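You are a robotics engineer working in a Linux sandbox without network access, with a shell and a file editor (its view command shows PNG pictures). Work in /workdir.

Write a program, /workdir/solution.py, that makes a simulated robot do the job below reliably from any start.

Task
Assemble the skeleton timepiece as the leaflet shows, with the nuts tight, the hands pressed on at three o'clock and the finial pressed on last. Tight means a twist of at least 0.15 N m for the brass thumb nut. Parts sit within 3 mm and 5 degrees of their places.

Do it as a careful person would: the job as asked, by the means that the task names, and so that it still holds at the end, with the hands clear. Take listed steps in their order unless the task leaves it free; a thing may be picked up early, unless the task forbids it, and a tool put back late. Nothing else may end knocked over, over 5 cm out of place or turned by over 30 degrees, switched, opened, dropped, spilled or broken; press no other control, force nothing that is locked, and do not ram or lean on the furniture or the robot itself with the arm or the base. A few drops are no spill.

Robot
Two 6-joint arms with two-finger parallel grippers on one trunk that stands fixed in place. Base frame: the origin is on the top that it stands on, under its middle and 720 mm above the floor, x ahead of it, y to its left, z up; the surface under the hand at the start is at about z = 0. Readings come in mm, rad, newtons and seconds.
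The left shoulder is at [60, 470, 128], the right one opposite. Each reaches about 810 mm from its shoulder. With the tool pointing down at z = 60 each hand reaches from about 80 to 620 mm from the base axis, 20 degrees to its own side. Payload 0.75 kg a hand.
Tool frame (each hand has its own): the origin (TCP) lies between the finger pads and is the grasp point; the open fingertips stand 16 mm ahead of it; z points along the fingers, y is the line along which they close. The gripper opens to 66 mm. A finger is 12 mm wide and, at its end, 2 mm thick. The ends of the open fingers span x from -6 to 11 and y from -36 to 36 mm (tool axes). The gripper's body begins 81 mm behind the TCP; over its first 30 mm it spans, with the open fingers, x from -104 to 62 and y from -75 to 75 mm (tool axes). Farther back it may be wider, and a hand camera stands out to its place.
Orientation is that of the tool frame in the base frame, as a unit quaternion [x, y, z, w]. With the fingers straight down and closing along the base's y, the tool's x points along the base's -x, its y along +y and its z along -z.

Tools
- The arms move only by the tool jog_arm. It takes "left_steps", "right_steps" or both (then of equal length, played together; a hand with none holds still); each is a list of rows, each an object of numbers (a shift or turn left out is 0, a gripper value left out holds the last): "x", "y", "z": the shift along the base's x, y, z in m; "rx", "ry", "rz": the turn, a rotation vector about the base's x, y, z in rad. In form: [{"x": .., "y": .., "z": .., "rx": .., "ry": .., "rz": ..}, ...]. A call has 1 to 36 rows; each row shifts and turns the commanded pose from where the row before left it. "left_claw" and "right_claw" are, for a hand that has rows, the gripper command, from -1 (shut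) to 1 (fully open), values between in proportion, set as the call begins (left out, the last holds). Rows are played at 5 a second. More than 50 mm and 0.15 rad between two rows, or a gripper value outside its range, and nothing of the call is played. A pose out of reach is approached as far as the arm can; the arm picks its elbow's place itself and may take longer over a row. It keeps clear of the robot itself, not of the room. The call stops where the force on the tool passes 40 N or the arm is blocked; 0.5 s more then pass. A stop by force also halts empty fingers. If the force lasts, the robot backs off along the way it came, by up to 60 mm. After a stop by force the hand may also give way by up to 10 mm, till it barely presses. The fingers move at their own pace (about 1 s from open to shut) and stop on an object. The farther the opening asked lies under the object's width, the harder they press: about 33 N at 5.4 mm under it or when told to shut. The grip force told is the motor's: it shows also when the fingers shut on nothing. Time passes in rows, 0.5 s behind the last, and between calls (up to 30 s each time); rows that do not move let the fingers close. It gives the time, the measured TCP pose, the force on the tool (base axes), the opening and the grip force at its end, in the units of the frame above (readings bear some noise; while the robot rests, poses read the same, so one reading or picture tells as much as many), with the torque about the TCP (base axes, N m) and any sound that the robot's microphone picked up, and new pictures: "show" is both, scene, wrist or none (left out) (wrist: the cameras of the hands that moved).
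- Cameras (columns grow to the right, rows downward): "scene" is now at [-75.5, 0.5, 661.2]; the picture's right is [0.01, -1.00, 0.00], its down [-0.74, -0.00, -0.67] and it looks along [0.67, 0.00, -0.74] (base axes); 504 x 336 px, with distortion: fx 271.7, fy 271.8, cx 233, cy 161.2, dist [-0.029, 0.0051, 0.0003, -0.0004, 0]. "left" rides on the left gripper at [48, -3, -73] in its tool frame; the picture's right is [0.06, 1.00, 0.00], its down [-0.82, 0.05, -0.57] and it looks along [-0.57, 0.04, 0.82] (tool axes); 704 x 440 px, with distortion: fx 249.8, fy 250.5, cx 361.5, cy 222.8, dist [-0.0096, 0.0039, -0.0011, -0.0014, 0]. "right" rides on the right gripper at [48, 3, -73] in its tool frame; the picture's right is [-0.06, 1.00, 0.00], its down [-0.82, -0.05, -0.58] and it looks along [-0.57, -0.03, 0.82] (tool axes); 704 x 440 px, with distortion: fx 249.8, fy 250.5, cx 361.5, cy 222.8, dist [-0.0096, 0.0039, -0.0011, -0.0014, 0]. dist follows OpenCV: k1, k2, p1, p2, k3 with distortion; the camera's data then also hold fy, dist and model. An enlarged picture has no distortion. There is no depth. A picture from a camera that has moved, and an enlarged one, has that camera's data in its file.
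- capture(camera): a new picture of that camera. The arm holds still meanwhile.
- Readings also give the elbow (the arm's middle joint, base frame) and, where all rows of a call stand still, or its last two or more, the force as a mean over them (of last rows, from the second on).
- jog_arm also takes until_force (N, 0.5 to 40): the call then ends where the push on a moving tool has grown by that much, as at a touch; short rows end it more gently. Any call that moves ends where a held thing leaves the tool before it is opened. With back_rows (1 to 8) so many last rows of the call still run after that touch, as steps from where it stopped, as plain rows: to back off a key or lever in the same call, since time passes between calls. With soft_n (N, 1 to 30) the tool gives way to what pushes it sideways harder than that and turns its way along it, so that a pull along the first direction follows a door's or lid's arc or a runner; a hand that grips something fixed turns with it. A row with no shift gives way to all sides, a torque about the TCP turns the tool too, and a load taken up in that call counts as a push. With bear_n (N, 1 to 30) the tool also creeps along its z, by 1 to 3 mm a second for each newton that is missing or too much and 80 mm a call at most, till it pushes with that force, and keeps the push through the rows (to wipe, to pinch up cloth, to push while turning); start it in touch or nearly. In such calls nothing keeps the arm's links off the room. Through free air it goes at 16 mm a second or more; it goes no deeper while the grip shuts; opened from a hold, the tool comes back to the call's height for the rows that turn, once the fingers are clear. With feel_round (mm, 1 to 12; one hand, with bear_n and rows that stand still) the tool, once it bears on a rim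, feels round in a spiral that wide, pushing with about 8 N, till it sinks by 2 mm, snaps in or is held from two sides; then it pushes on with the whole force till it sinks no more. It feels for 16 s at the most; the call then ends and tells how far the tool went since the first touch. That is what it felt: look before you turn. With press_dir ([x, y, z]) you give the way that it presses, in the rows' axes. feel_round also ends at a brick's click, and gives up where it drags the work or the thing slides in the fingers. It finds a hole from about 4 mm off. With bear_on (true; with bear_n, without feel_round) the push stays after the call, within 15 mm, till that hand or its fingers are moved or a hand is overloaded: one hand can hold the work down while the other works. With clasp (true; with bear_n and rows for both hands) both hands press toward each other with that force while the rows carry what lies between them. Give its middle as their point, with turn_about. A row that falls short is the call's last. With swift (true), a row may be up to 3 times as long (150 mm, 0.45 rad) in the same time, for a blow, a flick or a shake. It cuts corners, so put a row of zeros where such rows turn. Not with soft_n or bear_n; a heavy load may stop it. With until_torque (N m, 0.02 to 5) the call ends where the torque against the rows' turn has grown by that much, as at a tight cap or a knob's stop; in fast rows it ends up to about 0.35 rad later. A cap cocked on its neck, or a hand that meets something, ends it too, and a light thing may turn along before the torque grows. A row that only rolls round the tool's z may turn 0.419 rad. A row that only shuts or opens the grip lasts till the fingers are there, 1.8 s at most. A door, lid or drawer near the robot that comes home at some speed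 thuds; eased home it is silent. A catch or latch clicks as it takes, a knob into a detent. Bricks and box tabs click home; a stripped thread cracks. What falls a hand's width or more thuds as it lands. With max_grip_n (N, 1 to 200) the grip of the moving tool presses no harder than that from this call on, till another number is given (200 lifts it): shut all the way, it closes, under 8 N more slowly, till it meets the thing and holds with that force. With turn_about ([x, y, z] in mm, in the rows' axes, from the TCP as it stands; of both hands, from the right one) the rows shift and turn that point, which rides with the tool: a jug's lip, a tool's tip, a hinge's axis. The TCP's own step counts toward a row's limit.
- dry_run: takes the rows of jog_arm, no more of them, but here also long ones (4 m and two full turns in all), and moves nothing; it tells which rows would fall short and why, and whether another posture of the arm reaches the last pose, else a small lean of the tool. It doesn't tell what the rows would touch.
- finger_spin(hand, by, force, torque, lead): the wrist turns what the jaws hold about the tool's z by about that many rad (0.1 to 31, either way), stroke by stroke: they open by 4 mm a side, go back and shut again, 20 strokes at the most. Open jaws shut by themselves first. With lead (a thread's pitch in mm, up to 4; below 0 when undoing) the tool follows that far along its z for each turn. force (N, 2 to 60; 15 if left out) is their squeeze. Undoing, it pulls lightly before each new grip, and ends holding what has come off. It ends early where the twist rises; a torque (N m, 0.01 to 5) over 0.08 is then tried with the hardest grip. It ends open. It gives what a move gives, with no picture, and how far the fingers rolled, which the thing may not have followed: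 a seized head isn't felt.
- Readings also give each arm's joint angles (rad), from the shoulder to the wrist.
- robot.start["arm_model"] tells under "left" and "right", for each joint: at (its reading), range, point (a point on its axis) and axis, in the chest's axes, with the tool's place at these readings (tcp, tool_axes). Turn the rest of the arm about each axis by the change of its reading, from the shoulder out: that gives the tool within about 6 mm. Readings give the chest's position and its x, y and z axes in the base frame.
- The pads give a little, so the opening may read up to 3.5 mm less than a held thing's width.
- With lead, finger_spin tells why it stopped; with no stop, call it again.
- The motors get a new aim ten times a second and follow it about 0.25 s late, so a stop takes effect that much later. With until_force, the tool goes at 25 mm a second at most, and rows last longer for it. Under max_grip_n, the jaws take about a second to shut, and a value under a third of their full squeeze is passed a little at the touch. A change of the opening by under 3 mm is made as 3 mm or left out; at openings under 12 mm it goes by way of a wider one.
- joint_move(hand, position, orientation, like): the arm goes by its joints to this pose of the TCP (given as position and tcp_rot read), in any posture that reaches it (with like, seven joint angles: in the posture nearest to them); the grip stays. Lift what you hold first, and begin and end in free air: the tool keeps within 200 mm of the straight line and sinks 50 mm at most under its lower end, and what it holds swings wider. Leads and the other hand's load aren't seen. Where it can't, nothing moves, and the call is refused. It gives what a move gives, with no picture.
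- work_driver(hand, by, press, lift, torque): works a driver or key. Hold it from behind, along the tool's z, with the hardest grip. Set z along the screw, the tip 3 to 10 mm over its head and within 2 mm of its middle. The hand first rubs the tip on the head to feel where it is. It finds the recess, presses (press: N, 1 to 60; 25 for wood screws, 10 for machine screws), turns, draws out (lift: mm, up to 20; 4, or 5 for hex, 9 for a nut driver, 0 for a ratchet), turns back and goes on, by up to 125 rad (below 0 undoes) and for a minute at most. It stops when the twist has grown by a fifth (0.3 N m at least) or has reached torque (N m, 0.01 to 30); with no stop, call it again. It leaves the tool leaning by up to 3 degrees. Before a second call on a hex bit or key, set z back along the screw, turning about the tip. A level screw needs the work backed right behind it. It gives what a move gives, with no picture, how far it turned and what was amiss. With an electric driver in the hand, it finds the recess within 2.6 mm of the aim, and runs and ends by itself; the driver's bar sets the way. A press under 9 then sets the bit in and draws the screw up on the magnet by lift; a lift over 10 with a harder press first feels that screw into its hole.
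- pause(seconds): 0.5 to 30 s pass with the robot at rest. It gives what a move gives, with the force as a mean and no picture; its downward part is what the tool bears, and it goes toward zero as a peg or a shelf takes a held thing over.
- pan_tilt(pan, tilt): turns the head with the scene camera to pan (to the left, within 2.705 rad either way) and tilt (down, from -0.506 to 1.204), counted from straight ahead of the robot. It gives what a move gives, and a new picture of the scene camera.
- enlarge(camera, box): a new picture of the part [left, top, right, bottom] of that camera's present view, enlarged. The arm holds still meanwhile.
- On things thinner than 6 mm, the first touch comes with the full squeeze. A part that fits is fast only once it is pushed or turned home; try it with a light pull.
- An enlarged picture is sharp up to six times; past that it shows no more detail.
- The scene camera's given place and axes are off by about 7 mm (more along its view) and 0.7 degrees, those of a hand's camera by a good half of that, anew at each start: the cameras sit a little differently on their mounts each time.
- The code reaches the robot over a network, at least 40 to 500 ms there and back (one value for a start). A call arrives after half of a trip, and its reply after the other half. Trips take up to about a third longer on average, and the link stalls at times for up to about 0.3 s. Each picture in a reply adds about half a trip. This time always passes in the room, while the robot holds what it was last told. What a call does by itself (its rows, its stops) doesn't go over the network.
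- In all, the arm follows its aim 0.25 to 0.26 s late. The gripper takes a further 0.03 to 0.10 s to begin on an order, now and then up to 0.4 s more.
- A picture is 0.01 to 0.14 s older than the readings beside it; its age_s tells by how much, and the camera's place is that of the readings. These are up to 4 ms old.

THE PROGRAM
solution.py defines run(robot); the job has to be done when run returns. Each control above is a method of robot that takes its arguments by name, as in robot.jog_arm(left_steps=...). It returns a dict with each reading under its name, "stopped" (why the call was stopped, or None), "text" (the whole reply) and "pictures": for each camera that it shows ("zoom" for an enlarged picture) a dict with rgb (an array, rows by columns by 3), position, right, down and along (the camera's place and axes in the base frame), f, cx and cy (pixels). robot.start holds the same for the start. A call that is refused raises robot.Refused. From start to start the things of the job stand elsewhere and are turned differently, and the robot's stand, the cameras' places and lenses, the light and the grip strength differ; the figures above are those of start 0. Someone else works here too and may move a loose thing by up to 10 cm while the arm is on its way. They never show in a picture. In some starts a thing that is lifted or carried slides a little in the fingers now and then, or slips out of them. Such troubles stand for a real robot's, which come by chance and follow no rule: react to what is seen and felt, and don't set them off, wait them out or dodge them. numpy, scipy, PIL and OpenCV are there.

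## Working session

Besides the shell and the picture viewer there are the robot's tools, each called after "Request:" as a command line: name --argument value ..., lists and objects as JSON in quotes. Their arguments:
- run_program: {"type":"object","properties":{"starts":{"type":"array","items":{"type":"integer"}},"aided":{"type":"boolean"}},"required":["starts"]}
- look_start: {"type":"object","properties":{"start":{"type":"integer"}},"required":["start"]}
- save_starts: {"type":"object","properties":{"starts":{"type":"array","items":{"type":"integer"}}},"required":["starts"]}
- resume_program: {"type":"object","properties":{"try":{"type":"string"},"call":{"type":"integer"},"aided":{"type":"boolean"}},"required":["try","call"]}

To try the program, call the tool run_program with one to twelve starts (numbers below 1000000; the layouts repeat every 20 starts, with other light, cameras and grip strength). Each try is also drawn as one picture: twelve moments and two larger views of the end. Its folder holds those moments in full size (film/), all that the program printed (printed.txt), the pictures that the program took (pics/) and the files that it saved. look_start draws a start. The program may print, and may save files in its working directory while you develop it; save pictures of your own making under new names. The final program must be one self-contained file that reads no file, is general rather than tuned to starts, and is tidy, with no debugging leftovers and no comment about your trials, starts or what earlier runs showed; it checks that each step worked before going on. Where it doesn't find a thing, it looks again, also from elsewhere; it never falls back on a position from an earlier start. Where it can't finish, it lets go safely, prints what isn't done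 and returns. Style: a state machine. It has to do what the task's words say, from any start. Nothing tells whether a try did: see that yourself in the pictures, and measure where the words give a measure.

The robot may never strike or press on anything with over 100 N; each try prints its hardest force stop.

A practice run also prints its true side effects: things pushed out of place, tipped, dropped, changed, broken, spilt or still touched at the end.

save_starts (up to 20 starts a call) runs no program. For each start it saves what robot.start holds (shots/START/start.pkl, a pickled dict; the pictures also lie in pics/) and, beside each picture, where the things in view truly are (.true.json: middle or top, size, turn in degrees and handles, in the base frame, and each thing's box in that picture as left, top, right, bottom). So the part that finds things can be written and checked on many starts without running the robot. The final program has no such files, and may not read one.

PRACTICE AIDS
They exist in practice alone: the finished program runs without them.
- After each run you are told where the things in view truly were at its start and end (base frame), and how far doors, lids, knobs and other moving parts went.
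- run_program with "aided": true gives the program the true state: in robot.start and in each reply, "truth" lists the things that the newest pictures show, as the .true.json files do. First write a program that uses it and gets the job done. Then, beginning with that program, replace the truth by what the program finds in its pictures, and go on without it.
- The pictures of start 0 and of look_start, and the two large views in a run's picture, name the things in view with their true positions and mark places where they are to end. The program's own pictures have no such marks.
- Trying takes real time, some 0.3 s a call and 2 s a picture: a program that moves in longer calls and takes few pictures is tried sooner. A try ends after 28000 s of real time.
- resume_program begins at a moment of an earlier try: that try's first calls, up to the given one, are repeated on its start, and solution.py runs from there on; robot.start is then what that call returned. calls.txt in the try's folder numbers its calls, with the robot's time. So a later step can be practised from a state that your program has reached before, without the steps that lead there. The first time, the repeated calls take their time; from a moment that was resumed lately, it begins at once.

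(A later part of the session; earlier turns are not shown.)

```bash
cd /workdir && cat src/a_geometry.py src/b_shapes.py src/c_picture.py
```

```text
"""Assembles the skeleton timepiece with two arms and their hand cameras.

Lengths are in mm and angles in rad; a pose is a 4 x 4 matrix in the base frame.
The program is a state machine (class Job, at the end of the file).
"""
from contextlib import suppress
from enum import Enum, auto
from functools import cached_property, lru_cache
from itertools import product

import cv2
import numpy as np
from scipy.spatial.transform import Rotation

cv2.setNumThreads(1)
rad = np.radians
EX, EY, EZ = np.eye(3)


# ---------------------------------------------------------------- geometry

def unit(v):
    v = np.asarray(v, float)
    return v / np.maximum(np.linalg.norm(v, axis=-1, keepdims=True), 1e-12)


def cross(a, b):
    a, b = np.asarray(a, float), np.asarray(b, float)
    return a[..., [1, 2, 0]] * b[..., [2, 0, 1]] - a[..., [2, 0, 1]] * b[..., [1, 2, 0]]


def rot(v):
    return cv2.Rodrigues(np.asarray(v, float))[0]


def rotvec(R):
    return Rotation.from_matrix(R[:3, :3]).as_rotvec()


def pose(p=(0, 0, 0), R=None):
    T = np.eye(4)
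    T[:3, 3] = p
    if R is not None:
        T[:3, :3] = R
    return T


def turn(v):
    return pose(R=rot(v))


def raised(T, height):
    return pose(EZ * height) @ T


def inv(T):
    return pose(-T[:3, :3].T @ T[:3, 3], T[:3, :3].T)


def apply(T, X):
    return np.asarray(X, float) @ T[:3, :3].T + T[:3, 3]


def square_up(M):
    u, _, v = np.linalg.svd(np.asarray(M, float))
    return u @ v


def wrap(a):
    return (a + np.pi) % (2 * np.pi) - np.pi


def angle(a, b):
    return float(np.arccos(np.clip(unit(a) @ unit(b), -1, 1)))


def heading(v):
    return float(np.arctan2(v[1], v[0]))


def swing(a, b):
    """The shortest rotation that takes direction a to direction b."""
    axis = cross(a, b)
    if np.linalg.norm(axis) < 1e-9:
        axis = cross(a, EX if abs(unit(a)[0]) < 0.9 else EY)
    return rot(unit(axis) * angle(a, b))


def moved(T, twist, pivot):
    """T turned about a pivot by twist[:3], then shifted by twist[3:]."""
    R = rot(twist[:3])
    return pose(R @ (T[:3, 3] - pivot) + pivot + twist[3:], R @ T[:3, :3])


def ring(r, z, n, phase=0.0):
    a = (np.arange(n) + phase) * 2 * np.pi / n
    return np.c_[r * np.cos(a), r * np.sin(a), np.full(n, float(z))]


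# ------------------------------------------------------------------ shapes
# A shape is a list of solids. Each solid tells where its edges lie as seen from
# an eye (points and tangents), which points it hides, and how far points are from it.

BRASS, STEEL, DARK, GROUND = range(4)


def outside(aside, z, z0, z1):
    """Signed distance from a prism, given the distance from its outline."""
    beyond = np.maximum(z0 - z, z - z1)
    return np.hypot(np.maximum(aside, 0), np.maximum(beyond, 0)) + np.minimum(np.maximum(aside, beyond), 0)


class Round:
    """A cylinder or cone on the z axis through `at`, with or without a bore."""

    def __init__(self, colour, z0, z1, r0, r1=None, bore=0.0, edges="tbwi", at=(0, 0)):
        self.colour, self.z0, self.z1, self.bore, self.use = colour, z0, z1, bore, edges
        self.r0, self.r1 = r0, r0 if r1 is None else r1
        self.at = np.array([at[0], at[1], 0.0])

    def edges(self, eye):
        """The edges named in `use`: top rim, bottom rim, wall outline, inner rims."""
        eye = eye - self.at
        circles = [(self.r1, self.z1)] * ("t" in self.use) + [(self.r0, self.z0)] * ("b" in self.use)
        if self.bore and "i" in self.use:
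            circles += [(self.bore, self.z1 if eye[2] > self.z0 else self.z0)]
        found = []
        for r, z in circles:
            X = ring(r, z, int(np.clip(3 * r + 16, 16, 64)), 0.3)
            found.append((X + self.at, unit(cross(EZ, X))))
        slope = (self.r1 - self.r0) / (self.z1 - self.z0)
        cosine = (self.r0 + slope * (eye[2] - self.z0)) / max(np.hypot(eye[0], eye[1]), 1e-6)
        if "w" in self.use and abs(cosine) < 0.98:
            n = int(np.clip((self.z1 - self.z0) / 1.5, 2, 14))
            s = (np.arange(n)[:, None] + 0.5) / n
            for side in (-1, 1):
                a = heading(eye) + side * np.arccos(cosine)
                out = np.array([np.cos(a), np.sin(a), 0])
                A, B = out * self.r0 + EZ * self.z0, out * self.r1 + EZ * self.z1
                found.append((A + s * (B - A) + self.at, np.tile(side * unit(B - A), (n, 1))))
        return found

    def hides(self, X, eye, margin):
        X, d = X - self.at, eye - X
        dz = np.where(np.abs(d[:, 2]) < 1e-6, 1e-6, d[:, 2])
        ta, tb = (self.z0 - margin - X[:, 2]) / dz, (self.z1 + margin - X[:, 2]) / dz
        lo, hi = np.maximum(np.minimum(ta, tb), 0), np.minimum(np.maximum(ta, tb), 1)
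        slope = (self.r1 - self.r0) / (self.z1 - self.z0)
        r, dr = self.r0 + margin + slope * (X[:, 2] - self.z0), slope * dz
        a = d[:, 0] ** 2 + d[:, 1] ** 2 - dr ** 2
        b = X[:, 0] * d[:, 0] + X[:, 1] * d[:, 1] - r * dr
        t = np.stack([lo, hi, np.clip(-b / np.where(a > 1e-9, a, 1e-9), lo, hi)])
        rho = np.hypot(X[:, 0] + t * d[:, 0], X[:, 1] + t * d[:, 1])
        return (lo < hi) & (rho < r + t * dr).any(0) & (rho[:2].max(0) > self.bore - margin)

    def distance(self, X):
        z = X[..., 2]
        r = np.interp(z, [self.z0, self.z1], [self.r0, self.r1])
        return outside(np.hypot(X[..., 0] - self.at[0], X[..., 1] - self.at[1]) - r, z, self.z0, self.z1)

    def corners(self):
        return np.vstack([ring(self.r0, self.z0, 20), ring(self.r1, self.z1, 20)]) + self.at


class Hole(Round):
    """A bore through another solid: its upper rim, and as much of its lower rim as shows through it."""

    def edges(self, eye):
        top, bottom = (ring(self.r0, z, 28, 0.3) for z in (self.z1, self.z0))
        tangents, eye = unit(cross(EZ, top)), eye - self.at
        bottom = bottom + (eye - bottom) * (self.z1 - self.z0) / max(eye[2] - self.z0, 1)
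        shown = np.hypot(bottom[:, 0], bottom[:, 1]) < self.r0 - 0.3
        return [(top + self.at, tangents), (bottom[shown] + self.at, tangents[shown])]


class Slab:
    """A convex outline (counter-clockwise), drawn out from z0 to z1."""
    bore = 0.0

    def __init__(self, colour, z0, z1, outline, step=1.5):
        self.colour, self.z0, self.z1, self.step = colour, z0, z1, step
        self.outline = np.c_[np.array(outline, float), np.zeros(len(outline))]
        self.sides = np.roll(self.outline, -1, axis=0) - self.outline
        self.normals = unit(cross(self.sides, EZ))

    def edges(self, eye):
        found = []
        for A, side in zip(self.outline, self.sides):
            n = max(1, int(np.linalg.norm(side) / self.step))
            X = A + side * (np.arange(n)[:, None] + 0.5) / n
            found += [(X + EZ * z, np.tile(unit(side), (n, 1))) for z in (self.z0, self.z1)]
        return found

    def hides(self, X, eye, margin):
        N = np.vstack([self.normals, EZ, -EZ])
        limit = np.r_[(self.normals * self.outline).sum(1), self.z1, -self.z0] + margin
        rate, room = (eye - X) @ N.T, limit - X @ N.T
        t = room / np.where(np.abs(rate) < 1e-9, 1e-9, rate)
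        lo, hi = np.where(rate < -1e-9, t, 0).max(1), np.where(rate >= -1e-9, t, 1).min(1)
        return np.maximum(lo, 0) < np.minimum(hi, 1)

    def distance(self, X):
        aside = (X @ self.normals.T - (self.normals * self.outline).sum(1)).max(-1)
        return outside(aside, X[..., 2], self.z0, self.z1)

    def corners(self):
        return np.vstack([self.outline + EZ * self.z0, self.outline + EZ * self.z1])


class Lines:
    """Straight edges, each given by its two ends and a count of points. They hide nothing."""
    colour = DARK

    def __init__(self, lines):
        self.found = [(np.linspace(A, B, n), np.tile(unit(np.subtract(B, A)), (n, 1))) for A, B, n in lines]

    def edges(self, eye):
        return self.found

    def hides(self, X, eye, margin):
        return np.zeros(len(X), bool)


class Mounted:
    """A part at pose T, as a solid of the plate's shape. It has some play there, so few of its edges are used."""
    colour = None

    def __init__(self, solids, T):
        self.solids, self.T = solids, T

    def edges(self, eye):
        found = [edge for solid in self.solids if solid.colour is not None for edge in solid.edges(apply(inv(self.T), eye))]
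        return [(apply(self.T, X[::3]), tangents[::3] @ self.T[:3, :3].T) for X, tangents in found]

    def hides(self, X, eye, margin):
        return hidden(self.solids, self.T, X, eye, margin)


def rectangle(half_x, half_y):
    return [(half_x, -half_y), (half_x, half_y), (-half_x, half_y), (-half_x, -half_y)]


def hidden(solids, T, X, eye, margin):
    """Which of the points X (base frame) the solids at pose T hide from the eye."""
    back = inv(T)
    X, eye = apply(back, X), apply(back, eye)
    mask = np.zeros(len(X), bool)
    for solid in solids:
        mask |= solid.hides(X, eye, margin)
    return mask


def visible_edges(solids, T, eye):
    """Edge points and tangents of a shape, in its own frame, that the eye can see, and which are firm.

    The edges of a solid with no colour, such as a ring of teeth, show only in places.
    """
    local = apply(inv(T), eye)
    found = [(X, tangents, np.full(len(X), solid.colour is not None)) for solid in solids for X, tangents in solid.edges(local)]
    X, tangents, firm = (np.concatenate(column) for column in zip(*found))
    seen = ~hidden(solids, np.eye(4), X, local, -0.06)
    return X[seen], tangents[seen], firm[seen]


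# ---------------------------------------------------------------- pictures

class Picture:
    """A picture with its lens and the best known pose of its camera."""

    def __init__(self, data, camera):
        self.rgb = np.asarray(data["rgb"])
        self.camera = camera
        self.f = np.array([data["f"], data.get("fy", data["f"])], float)
        self.centre = np.array([data["cx"], data["cy"]], float)
        self.dist = data.get("dist")
        self.size = np.array(self.rgb.shape[1::-1])
        self.blocked = np.zeros(self.rgb.shape[:2], np.uint8)
        self.slopes = {}

    @cached_property
    def tone(self):
        return cv2.GaussianBlur(np.sqrt(self.rgb.astype(np.float32) + 12) * 20, (0, 0), 0.9)

    @property
    def eye(self):
        return self.camera[:3, 3]

    def project(self, X):
        X = (np.asarray(X, float) - self.eye) @ self.camera[:3, :3]
        depth = np.maximum(X[..., 2], 1.0)
        x, y = X[..., 0] / depth, X[..., 1] / depth
        if self.dist is not None:
            k1, k2, p1, p2 = self.dist[:4]
            r = np.minimum(x * x + y * y, 4.0)
            k = 1 + k1 * r + k2 * r * r
            x, y = x * k + 2 * p1 * x * y + p2 * (r + 2 * x * x), y * k + p1 * (r + 2 * y * y) + 2 * p2 * x * y
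        return np.stack([x, y], -1) * self.f + self.centre

    def rays(self, uv):
        xy = (np.atleast_2d(uv).astype(float) - self.centre) / self.f
        if self.dist is not None:
            xy = cv2.undistortPoints(xy[:, None], np.eye(3), np.array(self.dist, float))[:, 0]
        return unit(np.c_[xy, np.ones(len(xy))] @ self.camera[:3, :3].T)

    def on_level(self, uv, z):
        rays = self.rays(uv)
        return self.eye + rays * ((z - self.eye[2]) / np.minimum(rays[:, 2], -0.05))[:, None]

    def scale(self, point):
        """Pixels per mm at a point."""
        return self.f[0] / max((point - self.eye) @ self.camera[:3, 2], 10.0)

    def shows(self, uv, border=3):
        inside = ((uv > border) & (uv < self.size - 1 - border)).all(-1)
        index = np.clip(np.round(uv), 0, self.size - 1).astype(int)
        return inside & (self.blocked[index[..., 1], index[..., 0]] == 0)

    def covers(self, corners, point, margin):
        """Whether a point is seen within so many mm of a convex body."""
        hull = cv2.convexHull(self.project(corners).astype(np.float32))
        return cv2.pointPolygonTest(hull, tuple(self.project(point)), True) > -margin * self.scale(point)

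    def block(self, corners):
        """Leaves out the part of the picture that a convex body covers."""
        hull = cv2.convexHull(np.clip(self.project(corners), -2e4, 2e4).astype(np.int32))
        cv2.fillConvexPoly(self.blocked, hull, 1)

    def sample(self, image, uv):
        uv = uv.astype(np.float32)
        return cv2.remap(image, uv[..., 0], uv[..., 1], cv2.INTER_LINEAR, borderMode=cv2.BORDER_REPLICATE)

    def slope(self, step):
        """Edge directions (as doubled angles, saturating with contrast) at 1 / step of the size."""
        if step not in self.slopes:
            small = cv2.GaussianBlur(self.tone, (0, 0), 0.6 * step)[::step, ::step]
            gx, gy = (cv2.Sobel(small, cv2.CV_32F, i, 1 - i, scale=0.125) for i in (1, 0))
            c, s = (gx * gx - gy * gy).sum(2), 2 * (gx * gy).sum(2)
            power = np.hypot(c, s) + 1e-6
            gain = (self.blocked[::step, ::step] == 0) / (np.sqrt(power) * (np.sqrt(power) + 5))
            self.slopes[step] = np.dstack([c * gain, s * gain]).astype(np.float32)
        return self.slopes[step]

    def nearest_edges(self, uv, normals, reach):
        """For each point, the offset along its normal to the likeliest edge, and that edge's strength."""
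        k = np.arange(-reach - 1.5, reach + 1.51, 0.5)
        line = uv[:, None] + k[None, :, None] * normals[:, None]
        side = 1.2 * normals[:, None, ::-1] * [-1, 1]
        before, middle, after = (self.sample(self.tone, line + o * side) for o in (-1, 0, 1))
        profile = (before + middle + after) / 3
        g = np.linalg.norm(profile[:, 2:] - profile[:, :-2], axis=2)
        askew = np.linalg.norm(after - before, axis=2)[:, 2:-2] / 2.4
        k, inner = k[2:-2], g[:, 1:-1]
        peak = (inner >= g[:, :-2]) & (inner >= g[:, 2:]) & (askew < 0.8 * inner)
        merit = np.where(peak, inner / (inner + 12) * np.exp(-0.5 * (k / (0.7 * reach)) ** 2), 0)
        i, j = np.arange(len(uv)), merit.argmax(1)
        a, b, c = g[i, j], g[i, j + 1], g[i, j + 2]
        offset = k[j] + np.clip(0.25 * (a - c) / np.minimum(a - 2 * b + c, -1e-6), -0.3, 0.3)
        return offset, np.where(merit[i, j] > 0, b, 0)


class Outline:
    """The edges that a shape at pose T should show in one picture."""

    def __init__(self, picture, solids, T, screens=()):
        X, tangents, firm = visible_edges(solids, T, picture.eye)
        X, tangents = apply(T, X), tangents @ T[:3, :3].T
        uv = picture.project(X)
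        seen = picture.shows(uv)
        for other, where in screens:
            seen[seen] = ~hidden(other, where, X[seen], picture.eye, 0.8)
        self.X, self.uv, self.firm = X[seen], uv[seen], firm[seen]
        along = unit(picture.project(self.X + 0.05 * tangents[seen]) - self.uv)
        self.normals = along[:, ::-1] * [-1, 1]
        self.picture = picture

    def best_shift(self, reach, step):
        """The shift in pixels, within reach, that lays the outline on edges, and how well it does."""
        if len(self.uv) < 8:
            return np.zeros(2), -1.0
        field = self.picture.slope(step)
        n = int(np.ceil(reach / step))
        field = cv2.copyMakeBorder(field, n + 1, n + 1, n + 1, n + 1, cv2.BORDER_CONSTANT)
        doubled = np.c_[self.normals[:, 0] ** 2 - self.normals[:, 1] ** 2, 2 * self.normals.prod(1)].astype(np.float32)
        total = np.zeros((2 * n + 1, 2 * n + 1), np.float32)
        for (u, v), d in zip(np.round(self.uv / step).astype(int) + 1, doubled):
            total += field[v:v + 2 * n + 1, u:u + 2 * n + 1] @ d
        v, u = np.unravel_index(total.argmax(), total.shape)
        return (np.array([u, v]) - n) * float(step), float(total[v, u]) / (len(self.uv) + 10)

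    def measure(self, reach, pivot):
        """Offsets to the picture's edges (pixels), their weights, and their rates under a twist."""
        picture = self.picture
        if len(self.uv) == 0:
            return np.zeros(0), np.zeros(0), np.zeros((0, 6))
        offset, strength = picture.nearest_edges(self.uv, self.normals, reach)
        weight = np.where(strength > 2.5, strength / (strength + 6), 0)
        rate = np.stack([((picture.project(self.X + 0.01 * e) - self.uv) * self.normals).sum(1) * 100
                         for e in (EX, EY, EZ)], 1)
        return offset, weight, np.c_[cross(self.X - pivot, rate), rate]


class Fit:
    """A shape's pose as fitted to edges, the share of its outline that met one, and its information matrix."""

    def __init__(self, T, support, information, pivot, count):
        self.T, self.support, self.information, self.pivot, self.count = T, support, information, pivot, count


def stiffness(turns, shifts, axes=np.eye(3)):
    """The information matrix of a prior with these deviations about and along the given axes."""
    frame = np.kron(np.eye(2), axes)
    return frame @ np.diag(1 / np.r_[np.ones(3) * turns, np.ones(3) * shifts] ** 2) @ frame.T


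def fit_edges(pictures, solids, T, centre, prior, reaches, screens=(), expected=None):
    """Refines the pose T of a shape so that its edges lie on those in the pictures.

    `centre` is the point of the shape that it turns about, `prior` holds it near the
    pose `expected`, and `reaches` lists how far edges are sought in each round (pixels).
    """
    expected = T if expected is None else expected
    for reach in reaches:
        pivot = apply(T, centre)
        outlines = [Outline(picture, solids, T, screens) for picture in pictures]
        offset, weight, J = (np.concatenate(m) for m in zip(*[outline.measure(reach, pivot) for outline in outlines]))
        error = np.r_[rotvec(T[:3, :3] @ expected[:3, :3].T), pivot - apply(expected, centre)]
        twist = np.zeros(6)
        for spread in (max(reach / 2, 0.8), max(reach / 4, 0.6), max(reach / 6, 0.5)):
            w = weight / (1 + ((J @ twist - offset) / spread) ** 2) ** 2 / (1 + spread ** 2)
            information = J.T @ (J * w[:, None])
            twist = np.linalg.solve(information + prior, J.T @ (w * offset) - prior @ error)
        T = moved(T, twist, pivot)
    met = (weight > 0) * np.exp(-0.5 * (J @ twist - offset) ** 2)
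    due = np.where(np.concatenate([outline.firm for outline in outlines]), 1, 0.35)
    return Fit(T, float(met @ due / (due @ due + 5)), information, apply(T, centre), len(offset))


def seek_edges(picture, solids, guesses, centre, prior, reach, screens=(), keep=3, expected=None, enough=0.7):
    """Slides each guessed pose across the view by up to `reach` mm, and refines the best few.

    A fit with less than `enough` support is tried again a little nearer and farther.
    """
    scale = picture.scale(apply(guesses[0], centre))
    step = int(np.clip(round(0.35 * scale), 1, 4))
    ranked = []
    for T in guesses:
        shift, merit = Outline(picture, solids, T, screens).best_shift(reach * scale, step)
        point = apply(T, centre)
        ray = picture.rays(picture.project(point) + shift)[0]
        ranked.append((merit, pose(picture.eye + ray * np.linalg.norm(point - picture.eye) - point) @ T))
    ranked.sort(key=lambda item: -item[0])
    reaches = (2 + 1.5 * step, 2 + step, 3, 2, 2)
    fits = [fit_edges([picture], solids, T, centre, prior, reaches, screens, expected) for _, T in ranked[:keep]]
    best = max(fits, key=lambda fit: fit.support)
    if best.support >= enough:
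        return best
    guesses = [pose((best.pivot - picture.eye) * share) @ best.T for share in (-0.036, -0.024, -0.012, 0.012, 0.024, 0.036)]
    other = seek_edges(picture, solids, guesses, centre, prior, 1.5, screens, 3, expected, 0)
    return other if other.support > best.support + 0.05 else best
```

```bash
cd /workdir && cat src/d_parts.py src/e_search.py
```

```text
# ------------------------------------------------------------------- parts
# A part's frame has its origin in the middle of its foot and z up its bore.

class Kind:
    """A kind of part: its shape, and the bands (radius, from z, to z) where fingers may hold it.

    It is `keyed` if it matters which way it points. `plainness` tells how readily its edges
    are met in pictures, `vividness` how well its colours usually stand out.
    """

    def __init__(self, name, solids, bands=(), keyed=False, reversible=False, plainness=1.0, vividness=0.55):
        self.name, self.solids, self.bands = name, solids, bands
        self.keyed, self.reversible, self.plainness, self.vividness = keyed, reversible, plainness, vividness
        self.corners = np.vstack([solid.corners() for solid in solids])
        self.height = self.corners[:, 2].max()
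        self.centre = EZ * (self.height + self.corners[:, 2].min()) / 2
        self.radius = np.linalg.norm(self.corners - self.centre, axis=1).max()
        self.lumps = [solid.corners() for solid in solids] if self.radius > 100 else [self.corners]
        self.painted = [(solid, solid.corners()) for solid in solids if solid.colour is not None]

    def distance(self, X):
        return np.minimum.reduce([solid.distance(X) for solid in self.solids])

    def resting_tilts(self):
        """The tilts at which the part lies still on a level."""
        tilts = rad(np.arange(-1, 181))
        height = -(np.c_[np.sin(tilts), 0 * tilts, np.cos(tilts)] @ (self.corners - self.centre).T).min(1)
        return [tilt for tilt, a, b, c in zip(tilts[1:], height, height[1:], height[2:]) if b < min(a, c) - 0.02]


class Thing:
    """A part, or the plate, with its best known pose."""

    def __init__(self, kind, T):
        self.kind, self.T, self.mounted = kind, T, False

    @property
    def middle(self):
        return apply(self.T, self.kind.centre)


def arbor(z):
    """The steel tube of a wheel, split where its disc sits."""
    return [Round(STEEL, 0, z, 5.75, bore=2.5, edges="bwi"), Round(STEEL, z, 44, 5.75, bore=2.5, edges="twi")]


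def wheel(name, colour, top, tips, roots, inner, plainness=1.0):
    disc = [Round(None, top - 2, top, tips, bore=inner, edges="tb"),
            Round(None, top - 2, top, roots, bore=inner, edges="t"),
            Round(colour, top - 2, top, (tips + roots) / 2 - 0.3, bore=inner, edges="i"),
            Round(STEEL, top - 9, top - 3, 7.5, edges="")]
    return Kind(name, arbor(top - 2) + disc, [(5.75, top, 44)], plainness=plainness)


def pointer(name, half_width, shoulder, length):
    blade = [(5.5, -half_width), (shoulder, -half_width), (length, 0), (shoulder, half_width), (5.5, half_width)]
    return Kind(name, [Slab(DARK, 0, 1.5, blade, 1), Round(DARK, 0, 10, 6.2, bore=2.5)], [(6.2, 0, 10)], keyed=True, plainness=0.9)


def anchor_arms():
    pieces = [(5, -2.2), (16.4, 10.9), (15.4, 14.9), (3.3, -0.1)], [(16.4, 10.9), (19.6, 18.4), (15.4, 19.4), (15.4, 14.9)]
    pieces += tuple([(-x, y) for x, y in piece[::-1]] for piece in pieces)
    return [Slab(DARK, 27.9, 31.7, piece) for piece in pieces]


def disc_mark(z, r, at=(0, 0)):
    return Round(DARK, z - 0.1, z + 0.01, r, edges="t", at=at)


BARREL = Kind("mainspring barrel", [Round(BRASS, 0, 12, 25, bore=2.5, edges="bwi"), Round(BRASS, 12, 14, 28.8, edges=""),
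                                    Round(None, 12, 14, 29.8, edges="tb"), Round(None, 12, 14.01, 27.8, edges="t"),
                                    arbor(14)[1]], [(5.75, 14, 44)], plainness=1.1, vividness=0.75)
CENTRE = wheel("center wheel", BRASS, 19, 26.8, 24.8, 22)
THIRD = wheel("third wheel", BRASS, 23, 22.8, 20.8, 18)
FOURTH = wheel("fourth wheel", BRASS, 27, 19.8, 17.8, 15)
ESCAPE = wheel("escape wheel", STEEL, 31, 14.2, 12.2, 10, 0.87)
ANCHOR = Kind("pallet anchor", arbor(28) + anchor_arms(), [(5.75, 32, 44)], keyed=True, vividness=0.33)
STEM = Kind("bell stem", [Round(DARK, 0, 50, 8, bore=3.5)], [(8, 0, 50)], reversible=True, vividness=0.38)
PILLAR = Kind("brass pillar", [Round(BRASS, 0, 4, 9, bore=3.5), Round(BRASS, 4, 41, 7, edges="w"),
                               Round(BRASS, 41, 45, 9, bore=3.5)], [(7, 5, 40)], reversible=True, plainness=0.9)
BELL = Kind("steel bell", [Round(None, 0, 8, 26, edges="bw"), Round(STEEL, 8, 14, 24, 22, edges=""),
                           Round(STEEL, 14, 19.9, 22, 10, edges=""), disc_mark(20, 3.7)], [(26, 0, 8)],
            plainness=1.15, vividness=0.8)
BRIDGE = Kind("bridge bar", [Slab(BRASS, 0, 8, rectangle(10, 124), 3)]
              + [Hole(DARK, 0, 8, r, at=(0, y)) for r, y in ((3.4, 112), (3.1, 32), (3.4, -112))], [(10, 0, 8)], keyed=True)
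NUT = Kind("brass thumb nut", [Round(BRASS, 0, 4, 7, bore=3.35, edges="bwi"), Round(None, 3.9, 4, 7, edges="t"),
                               Round(BRASS, 4, 13, 11, bore=3.35, edges=""), Round(BRASS, 12.9, 13, 11, bore=3.35, edges="i"),
                               Round(None, 4, 13, 11.5, bore=3.35, edges="tbw"),
                               Round(None, 4, 13, 11, bore=3.35, edges="t")], [(11.5, 4, 13)], plainness=1.2, vividness=0.6)
DIAL = Kind("clock face", [Round(None, 0, 4, 6, edges=""), Round(BRASS, 4, 13, 28),
                           Round(STEEL, 13, 13.4, 27.05, edges="t"), disc_mark(13.4, 2.96)], [(28, 4, 13)], keyed=True, vividness=0.7)
HOUR = pointer("hour hand", 2.5, 11.9, 16.9)
MINUTE = pointer("minute hand", 1.5, 18.2, 26.2)
FINIAL = Kind("finial", [Round(BRASS, 0, 8.5, 6.5, bore=2.5, edges="bwi"), Round(BRASS, 8.5, 10.7, 6.5, 5.95, edges="tw"),
                         Round(BRASS, 10.7, 12.4, 5.95, 3.5, edges="w"), Round(BRASS, 12.4, 13, 3.5, 1, edges="")], [(6.5, 0, 9)],
              plainness=0.88)

# The plate's frame has its origin in the middle of the brass sheet, on top. Its pins stand in a row along y.
ROW = -22
BELL_STUD = (38, -50)
STUDS = [(ROW, 118), (ROW, -106), BELL_STUD]
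TALL_PIN = (ROW, 38)
STUD_TOP, PIN_TOP, TALL_PIN_TOP = 62.7, 40, 90
MAT, TABLE, PLATE_LEVEL = 10, 0, 36


def pin(at, top):
    return [Round(STEEL, 0, top - 2, 2, edges="bw", at=at), Round(STEEL, top - 2, top, 2, 0.9, edges="tw", at=at)]


def stud(at):
    return [Round(STEEL, 0, 52, 3, edges="bw", at=at), Round(STEEL, 52, STUD_TOP - 0.6, 3, edges="w", at=at),
            Round(STEEL, STUD_TOP - 0.6, STUD_TOP, 3, 2.4, edges="t", at=at)]


PLATE_BODY = [Slab(BRASS, -22, -5, rectangle(72.2, 134.4), 8), Slab(BRASS, -1.4, 0, rectangle(65.05, 127.55), 4)]
PLATE_POSTS = sum([pin((ROW, y), PIN_TOP) for y in (75, 4, -26, -53, -80)] + [stud(at) for at in STUDS],
                  pin(TALL_PIN, TALL_PIN_TOP))
PLATE = Kind("plate", PLATE_BODY + PLATE_POSTS, keyed=True)
KINDS = [BARREL, CENTRE, THIRD, FOURTH, ESCAPE, ANCHOR, STEM, PILLAR, BELL, NUT, DIAL, HOUR, MINUTE, FINIAL]


class Step:
    """One step of the leaflet: which part goes on which post, how high it sits, and which way it points."""

    def __init__(self, kind, post, top, height, yaw=0, fixing="SEAT", mouth=0, bore=(0, 0)):
        self.kind, self.fixing = kind, fixing
        self.tip = np.array([*post, top], float)
        self.mouth = np.array([*bore, mouth], float)
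        self.seat = pose([*post, height], rot(EZ * rad(yaw))) @ pose([-bore[0], -bore[1], 0])
        self.travel = top - height - mouth
        self.bite = 1.9 if kind in (NUT, FINIAL) else 3.5


LEAFLET = [
    Step(BARREL, (ROW, 75), PIN_TOP, 0),
    Step(CENTRE, TALL_PIN, TALL_PIN_TOP, 0),
    Step(THIRD, (ROW, 4), PIN_TOP, 0),
    Step(FOURTH, (ROW, -26), PIN_TOP, 0),
    Step(ESCAPE, (ROW, -53), PIN_TOP, 0),
    Step(ANCHOR, (ROW, -80), PIN_TOP, 0),
    Step(STEM, BELL_STUD, STUD_TOP, 0),
    *[Step(PILLAR, post, STUD_TOP, 0) for post in STUDS[:2]],
    Step(BELL, BELL_STUD, STUD_TOP, 33, mouth=17),
    Step(BRIDGE, TALL_PIN, TALL_PIN_TOP, 45, bore=(0, 32)),
    *[Step(NUT, post, STUD_TOP, 53, fixing="SCREW") for post in STUDS],
    Step(DIAL, TALL_PIN, TALL_PIN_TOP, 49, mouth=4),
    Step(HOUR, TALL_PIN, TALL_PIN_TOP, 62.4, yaw=-90, fixing="PRESS"),
    Step(MINUTE, TALL_PIN, TALL_PIN_TOP, 72.4, fixing="PRESS"),
    Step(FINIAL, TALL_PIN, TALL_PIN_TOP, 82.4, fixing="PRESS"),
]
BRIDGE_END = Step(BRIDGE, STUDS[1], STUD_TOP, 45, bore=(0, -112))


# ----------------------------------------------------------- finding things

def ramp(x, zero, one):
    return np.clip((x - zero) / (one - zero), 0, 1)


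def grown(mask, radius):
    return cv2.distanceTransform((mask == 0).astype(np.uint8), cv2.DIST_L2, 5) <= radius


def bulky(mask, density):
    """The parts of a mask that are far larger than any part of the timepiece."""
    return grown(~grown(~mask, 38 * density), 40 * density) & mask


def mat_colour(picture):
    """The colour of the blue mat in a picture, or None if too little of it shows."""
    rgb = picture.rgb[::4, ::4].reshape(-1, 3).astype(float)
    blue = (rgb[:, 2] > 1.2 * rgb[:, 0]) & (rgb[:, 2] > 0.97 * rgb[:, 1]) & (rgb[:, 1] > 55)
    return np.median(rgb[blue], axis=0) if blue.mean() > 0.04 else None


class Plan:
    """A picture laid out on a level round a point, each cell rated as brass, steel, dark or ground."""

    def __init__(self, picture, mat, centre, half, density):
        self.picture, self.level, self.density = picture, centre[2], density
        self.origin = centre[:2] - half
        x, y = np.meshgrid(*[np.arange(low, high, 1 / density) for low, high in zip(self.origin, centre[:2] + half)])
        self.points = np.dstack([x, y, np.full(x.shape, self.level)]).astype(np.float32)
        uv = picture.project(self.points)
        self.seen = picture.shows(uv, 0)
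        blur = max(0.5 * picture.f[0] / (picture.eye[2] - self.level) / density, 0.5)
        rgb = picture.sample(cv2.GaussianBlur(picture.rgb.astype(np.float32), (0, 0), blur), uv)
        r, g, b = np.moveaxis(np.log((rgb + 6) / np.float32(mat + 6)), 2, 0)
        red, yellow = ramp(r - g, 0.06, 0.18), ramp(r - b, 0.78, 1.05)
        dark = ramp(r, -0.8, -1.15) * (1 - red * yellow)
        share = np.dstack([red * yellow, red * (1 - yellow) * (1 - dark), dark, (1 - red) * (1 - dark)])
        self.ground = share[..., GROUND] * self.seen
        self.blue = (self.ground > 0.7) & (b - g > -0.25)
        self.worth = (share - 0.4 * share[..., GROUND:] - np.float32([0.3, 0.1, 0.3, 0.35])) * self.seen[..., None]

    def cells(self, X):
        eye = self.picture.eye
        X = eye + (X - eye) * ((self.level - eye[2]) / np.minimum(X[:, 2:] - eye[2], -20))
        return (X[:, :2] - self.origin) * self.density

    def stamp(self, kind, T):
        """A painting of a part at pose T with ground round it, and the cell where its corner lies."""
        eye, border = apply(inv(T), self.picture.eye), int(np.ceil((1.5 + 0.08 * kind.radius) * self.density))
        cells = self.cells(apply(T, kind.corners))
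        corner = np.floor(cells.min(0)).astype(int) - border
        image = np.zeros(tuple((np.ceil(cells.max(0)).astype(int) - corner + border + 1)[::-1]) + (4,), np.float32)

        def outline(X):
            return cv2.convexHull(np.round((self.cells(apply(T, X)) - corner) * 8).astype(np.int32))

        for solid, corners in sorted(kind.painted, key=lambda item: -abs(eye[2] - (item[0].z0 + item[0].z1) / 2)):
            outlines = [outline(corners)]
            if solid.bore:
                outlines.append(outline(ring(solid.bore, solid.z1 if eye[2] > solid.z0 else solid.z0, 16)))
            cv2.fillPoly(image, outlines, tuple(np.eye(4)[solid.colour]), shift=3)
            if 0 < solid.bore < 5:
                cv2.fillConvexPoly(image, outlines[1], (0, 0.3, 0.7, 0), shift=3)
        body = image.sum(2)
        image[..., GROUND] = cv2.dilate(body, np.ones((2 * border + 1,) * 2, np.uint8)) - body
        return image, corner

    def match(self, kind, T, reach):
        """Slides a part's painting by up to `reach` mm; gives the area that it explains (mm2) and its pose."""
        stamp, corner = self.stamp(kind, T)
        n = int(np.ceil(reach * self.density))
        shift = np.float32([[1, 0, n - corner[0]], [0, 1, n - corner[1]]])
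        window = cv2.warpAffine(self.worth, shift, (stamp.shape[1] + 2 * n, stamp.shape[0] + 2 * n), flags=cv2.INTER_NEAREST)
        _, best, _, place = cv2.minMaxLoc(cv2.matchTemplate(window, stamp, cv2.TM_CCORR))
        height = self.picture.eye[2]
        nearness = (height - apply(T, kind.centre)[2]) / (height - self.level)
        return best / self.density ** 2, pose(np.r_[(np.array(place) - n) / self.density * nearness, 0]) @ T

    def most(self, kind, T):
        """The area that a part's painting at pose T could explain at best."""
        return (self.stamp(kind, T)[0] @ [0.7, 0.9, 0.7, 0.25]).sum() / self.density ** 2

    def level_at(self, point):
        """The height of what lies round a point: the mat, the table, or something between."""
        near = (np.linalg.norm(self.points[..., :2] - point[:2], axis=2) < 32) & (self.ground > 0.7)
        return MAT * (self.blue[near].sum() + 1) / (near.sum() + 1)

    def covered(self, things, margin=4):
        """The cells that these things cover in this view."""
        mask = np.zeros(self.seen.shape, np.uint8)
        for thing in things:
            for corners in thing.kind.lumps:
                cv2.fillConvexPoly(mask, cv2.convexHull(np.round(self.cells(apply(thing.T, corners))).astype(np.int32)), 1)
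        return grown(mask, margin * self.density)

    def strange(self):
        """How surely each cell shows something other than ground."""
        return (ramp(self.ground, 0.7, 0.3) * self.seen).astype(np.float32)

    def small(self):
        """The same, without bulky things and long straight ones."""
        strange, length = self.strange(), int(85 * self.density) | 1
        closed = cv2.morphologyEx(strange, cv2.MORPH_CLOSE, np.ones((3, 3), np.uint8))
        slight = ~bulky((closed > 0.5) | ~self.seen, self.density)
        straight = [cv2.morphologyEx(closed * slight, cv2.MORPH_OPEN, np.ones(shape, np.uint8)) for shape in ((1, length), (length, 1))]
        return np.maximum(strange - cv2.dilate(np.maximum(*straight), np.ones((3, 3), np.uint8)), 0) * slight

    def within(self, reach):
        return np.linalg.norm(self.points - self.picture.eye, axis=2) < reach

    def spots(self, things, reach):
        """Points near the middle of the view where something small and unknown stands out, and how much."""
        small = self.small() * ~self.covered(things)
        fine, broad = (cv2.GaussianBlur(small, (0, 0), width * self.density) for width in (4, 12))
        merit = (fine + 0.5 * broad) * self.within(reach) * (fine > 0.3)
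        while merit.max() > 0:
            best = np.unravel_index(merit.argmax(), merit.shape)
            yield self.points[best].astype(float), float(fine[best])
            cv2.circle(merit, (int(best[1]), int(best[0])), int(24 * self.density), 0, -1)


def postures(kind, tilts):
    """Rotations of a part, spread over these tilts."""
    spins = np.arange(0, 2 * np.pi, np.pi / 4 if np.sin(max(tilts)) > 0.01 else np.pi / 12) if kind.keyed and kind is not DIAL else [0]
    for tilt in tilts:
        if tilt <= np.pi / 2 + 0.01 or not kind.reversible:
            for way in np.linspace(0, 2 * np.pi, max(1, round((32 if len(tilts) == 1 else 16) * np.sin(tilt))), endpoint=False):
                for spin in spins:
                    yield rot(tilt * np.array([np.cos(way), np.sin(way), 0])) @ rot(EZ * spin)


def resting(kind, R, eye, point, level):
    """The pose of a part, turned by R, that touches a level and has its middle on the ray from the eye to a point."""
    height = level - ((kind.corners - kind.centre) @ R[2]).min()
    middle = eye + (point - eye) * (height - eye[2]) / (point[2] - eye[2])
    return pose(middle - R @ kind.centre, R)


def best_matches(plan, kind, point, tilts, reach, count):
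    """The poses in which a part, lying about a point, best explains the colours there, each after its merit."""
    level = plan.level_at(point)

    def attempt(R, near, reach):
        return plan.match(kind, resting(kind, R, plan.picture.eye, near, level), reach)

    matches = []
    for area, T in sorted((attempt(R, point, reach) for R in postures(kind, tilts)), key=lambda match: -match[0]):
        if len(matches) < count and all(angle(T[:3, 2], other[:3, 2]) > 0.6 for _, other in matches):
            matches.append((area, T))
    for step in (0.2, 0.1, 0.05) * (len(tilts) > 1):
        for i, (_, T) in enumerate(matches):
            turns = np.vstack([np.zeros(3), T[:3, :3].T[:2 + kind.keyed], -T[:3, :3].T[:2 + kind.keyed]]) * step
            matches[i] = max((attempt(rot(v) @ T[:3, :3], apply(T, kind.centre), 3) for v in turns), key=lambda match: match[0])
    return matches


def refine(picture, kind, T, screens=(), reach=2.5, tilt=0.08, depth=5, enough=0.0):
    """Fits a part's edges, starting from a pose that may be some mm and degrees off."""
    middle, (x, y, z) = apply(T, kind.centre), T[:3, :3].T
    away = unit(middle - picture.eye)
    axes = [tilt * x, tilt * y] * (tilt > 0.03) + [0.09 * z] * (kind.keyed and kind is not DIAL)
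    turns = [np.zeros(3)] + axes + [-v for v in axes]
    guesses = [moved(T, np.r_[v, d * away], middle) for v in turns for d in (-depth, 0, depth)]
    prior = stiffness([tilt + 0.005, tilt + 0.005, 0.1], 4, T[:3, :3])
    return seek_edges(picture, kind.solids, guesses, kind.centre, prior, reach, screens, enough=enough)


def turn_dial(picture, kind, T):
    """A dial's pose turned so that its x points at the red numeral, if that shows. Other parts are left as they are."""
    if kind is not DIAL:
        return T
    X = np.stack([ring(r, DIAL.height, 720) for r in np.arange(14, 25.1, 0.5)])
    uv = picture.project(apply(T, X))
    rgb, seen = picture.sample(picture.rgb.astype(np.float32), uv) + 10, picture.shows(uv)
    red, light = np.log(rgb[..., 0] / rgb[..., 1]), rgb[..., 0] / np.median(rgb[..., 0])
    ink = ramp(red - np.median(red), 0.2, 0.45) * seen * (light > 0.45)
    toward = np.tensordot(ink, unit(X[..., :2]), 2)
    if np.linalg.norm(toward) < max(36, 0.7 * ink.sum()):
        return T
    strokes = cv2.morphologyEx(np.tile(light[-6:], 3), cv2.MORPH_BLACKHAT, np.ones((1, 15), np.uint8))[:, 720:1440]
    strokes = cv2.GaussianBlur(np.tile((strokes * seen[-6:]).mean(0), 3)[None].astype(np.float32), (0, 0), 1.5)[0, 720:1440]
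    near = int(round(np.degrees(heading(toward)) * 2)) + np.arange(-14, 15)
    ticks = [60 * hour for hour in range(12) if hour % 3]
    return T @ turn(EZ * rad(near[strokes[(near[:, None] + ticks) % 720].sum(1).argmax()] / 2))


class Guess:
    """A part that may lie in a picture, with how well its edges and its colours agree."""

    def __init__(self, plan, kind, T, screens, tilt):
        fit = refine(plan.picture, kind, T, screens, tilt=tilt)
        for wider in (0.25, 0.15) * (tilt > 0):
            if 0.4 < fit.support / kind.plainness < 0.8:
                fit = max(fit, refine(plan.picture, kind, fit.T, screens, tilt=wider), key=lambda fit: fit.support)
        self.kind, self.T = kind, turn_dial(plan.picture, kind, fit.T)
        area = plan.match(kind, fit.T, 1)[0]
        lowest = apply(fit.T, kind.corners)[:, 2].min()
        likeness = np.sqrt(ramp(area / plan.most(kind, fit.T) / kind.vividness, 0.4, 0.9))
        plausible = likeness * (TABLE - 9 < lowest < MAT + 12)
        self.trust = fit.support / kind.plainness * plausible * (1 if tilt == 0 and fit.T[2, 2] > 0 else 0.85)
        self.merit = self.trust ** 6 * area


class Sighting:
    """A close picture of a point where a part may lie."""

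    def __init__(self, picture, mat, point):
        self.picture, self.mat, self.point = picture, mat, point

    def identify(self, kinds, others, tipped):
        """The best guess at which of these kinds of part it is, standing flat or (if `tipped`) lying anyhow."""
        plan = Plan(self.picture, self.mat, self.point, 75, 1.25)
        others = [thing for thing in others if np.linalg.norm(thing.middle - self.point) < 70 + thing.kind.radius]
        plan.worth[plan.covered(others, 0)] *= 0.2
        screens = [(thing.kind.solids, thing.T) for thing in others]
        matches = []
        for kind in kinds:
            reach = min(30, 10 + kind.radius)
            ways = [([0], 1, 0)] + [([np.pi], 1, 0)] * (kind is NUT or tipped and kind is not BELL and not kind.reversible)
            if kind is BELL:
                ways.append((rad([0, 20]), 1, 0.08))
            elif tipped:
                ways += [([0], 1, 0.25), (rad([90]), 1, 0.08), (rad(np.arange(20, 161, 20)), 3, 0.08)]
            for tilts, count, leeway in ways:
                for area, T in best_matches(plan, kind, self.point, tilts, reach, count):
                    likeness = area / plan.most(kind, T) / kind.vividness
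                    if likeness > 0.5:
                        matches.append((min(likeness, 1.2) * np.sqrt(area), kind, T, leeway))
        matches.sort(key=lambda match: -match[0])
        guesses = [Guess(plan, kind, T, screens, leeway) for _, kind, T, leeway in matches[:12 if tipped else 7]]
        best = max(guesses, key=lambda guess: guess.merit, default=None)
        return best and max((guess for guess in guesses if guess.kind is best.kind), key=lambda guess: guess.trust)


def seek_bridge(picture, mat, near, reach, others):
    """Looks for the bridge in a wide picture; gives its fit or None."""
    plan, T = Plan(picture, mat, near[:3, 3], reach + 140, 0.4), near
    plan.worth[plan.covered(others)] = 0
    for reach, turns in (reach, np.arange(-1.56, 1.57, 0.06)), (8, np.arange(-0.04, 0.05, 0.01)):
        area, T = max((plan.match(BRIDGE, T @ turn(EZ * a), reach) for a in turns), key=lambda match: match[0])
    if area < 2000:
        return None
    return max((fit_edges([picture], BRIDGE.solids, T @ turn(EZ * a), BRIDGE.centre, stiffness(0.02, 8), (5, 4, 3, 2, 2))
                for a in (0, np.pi)), key=lambda fit: fit.support)
```

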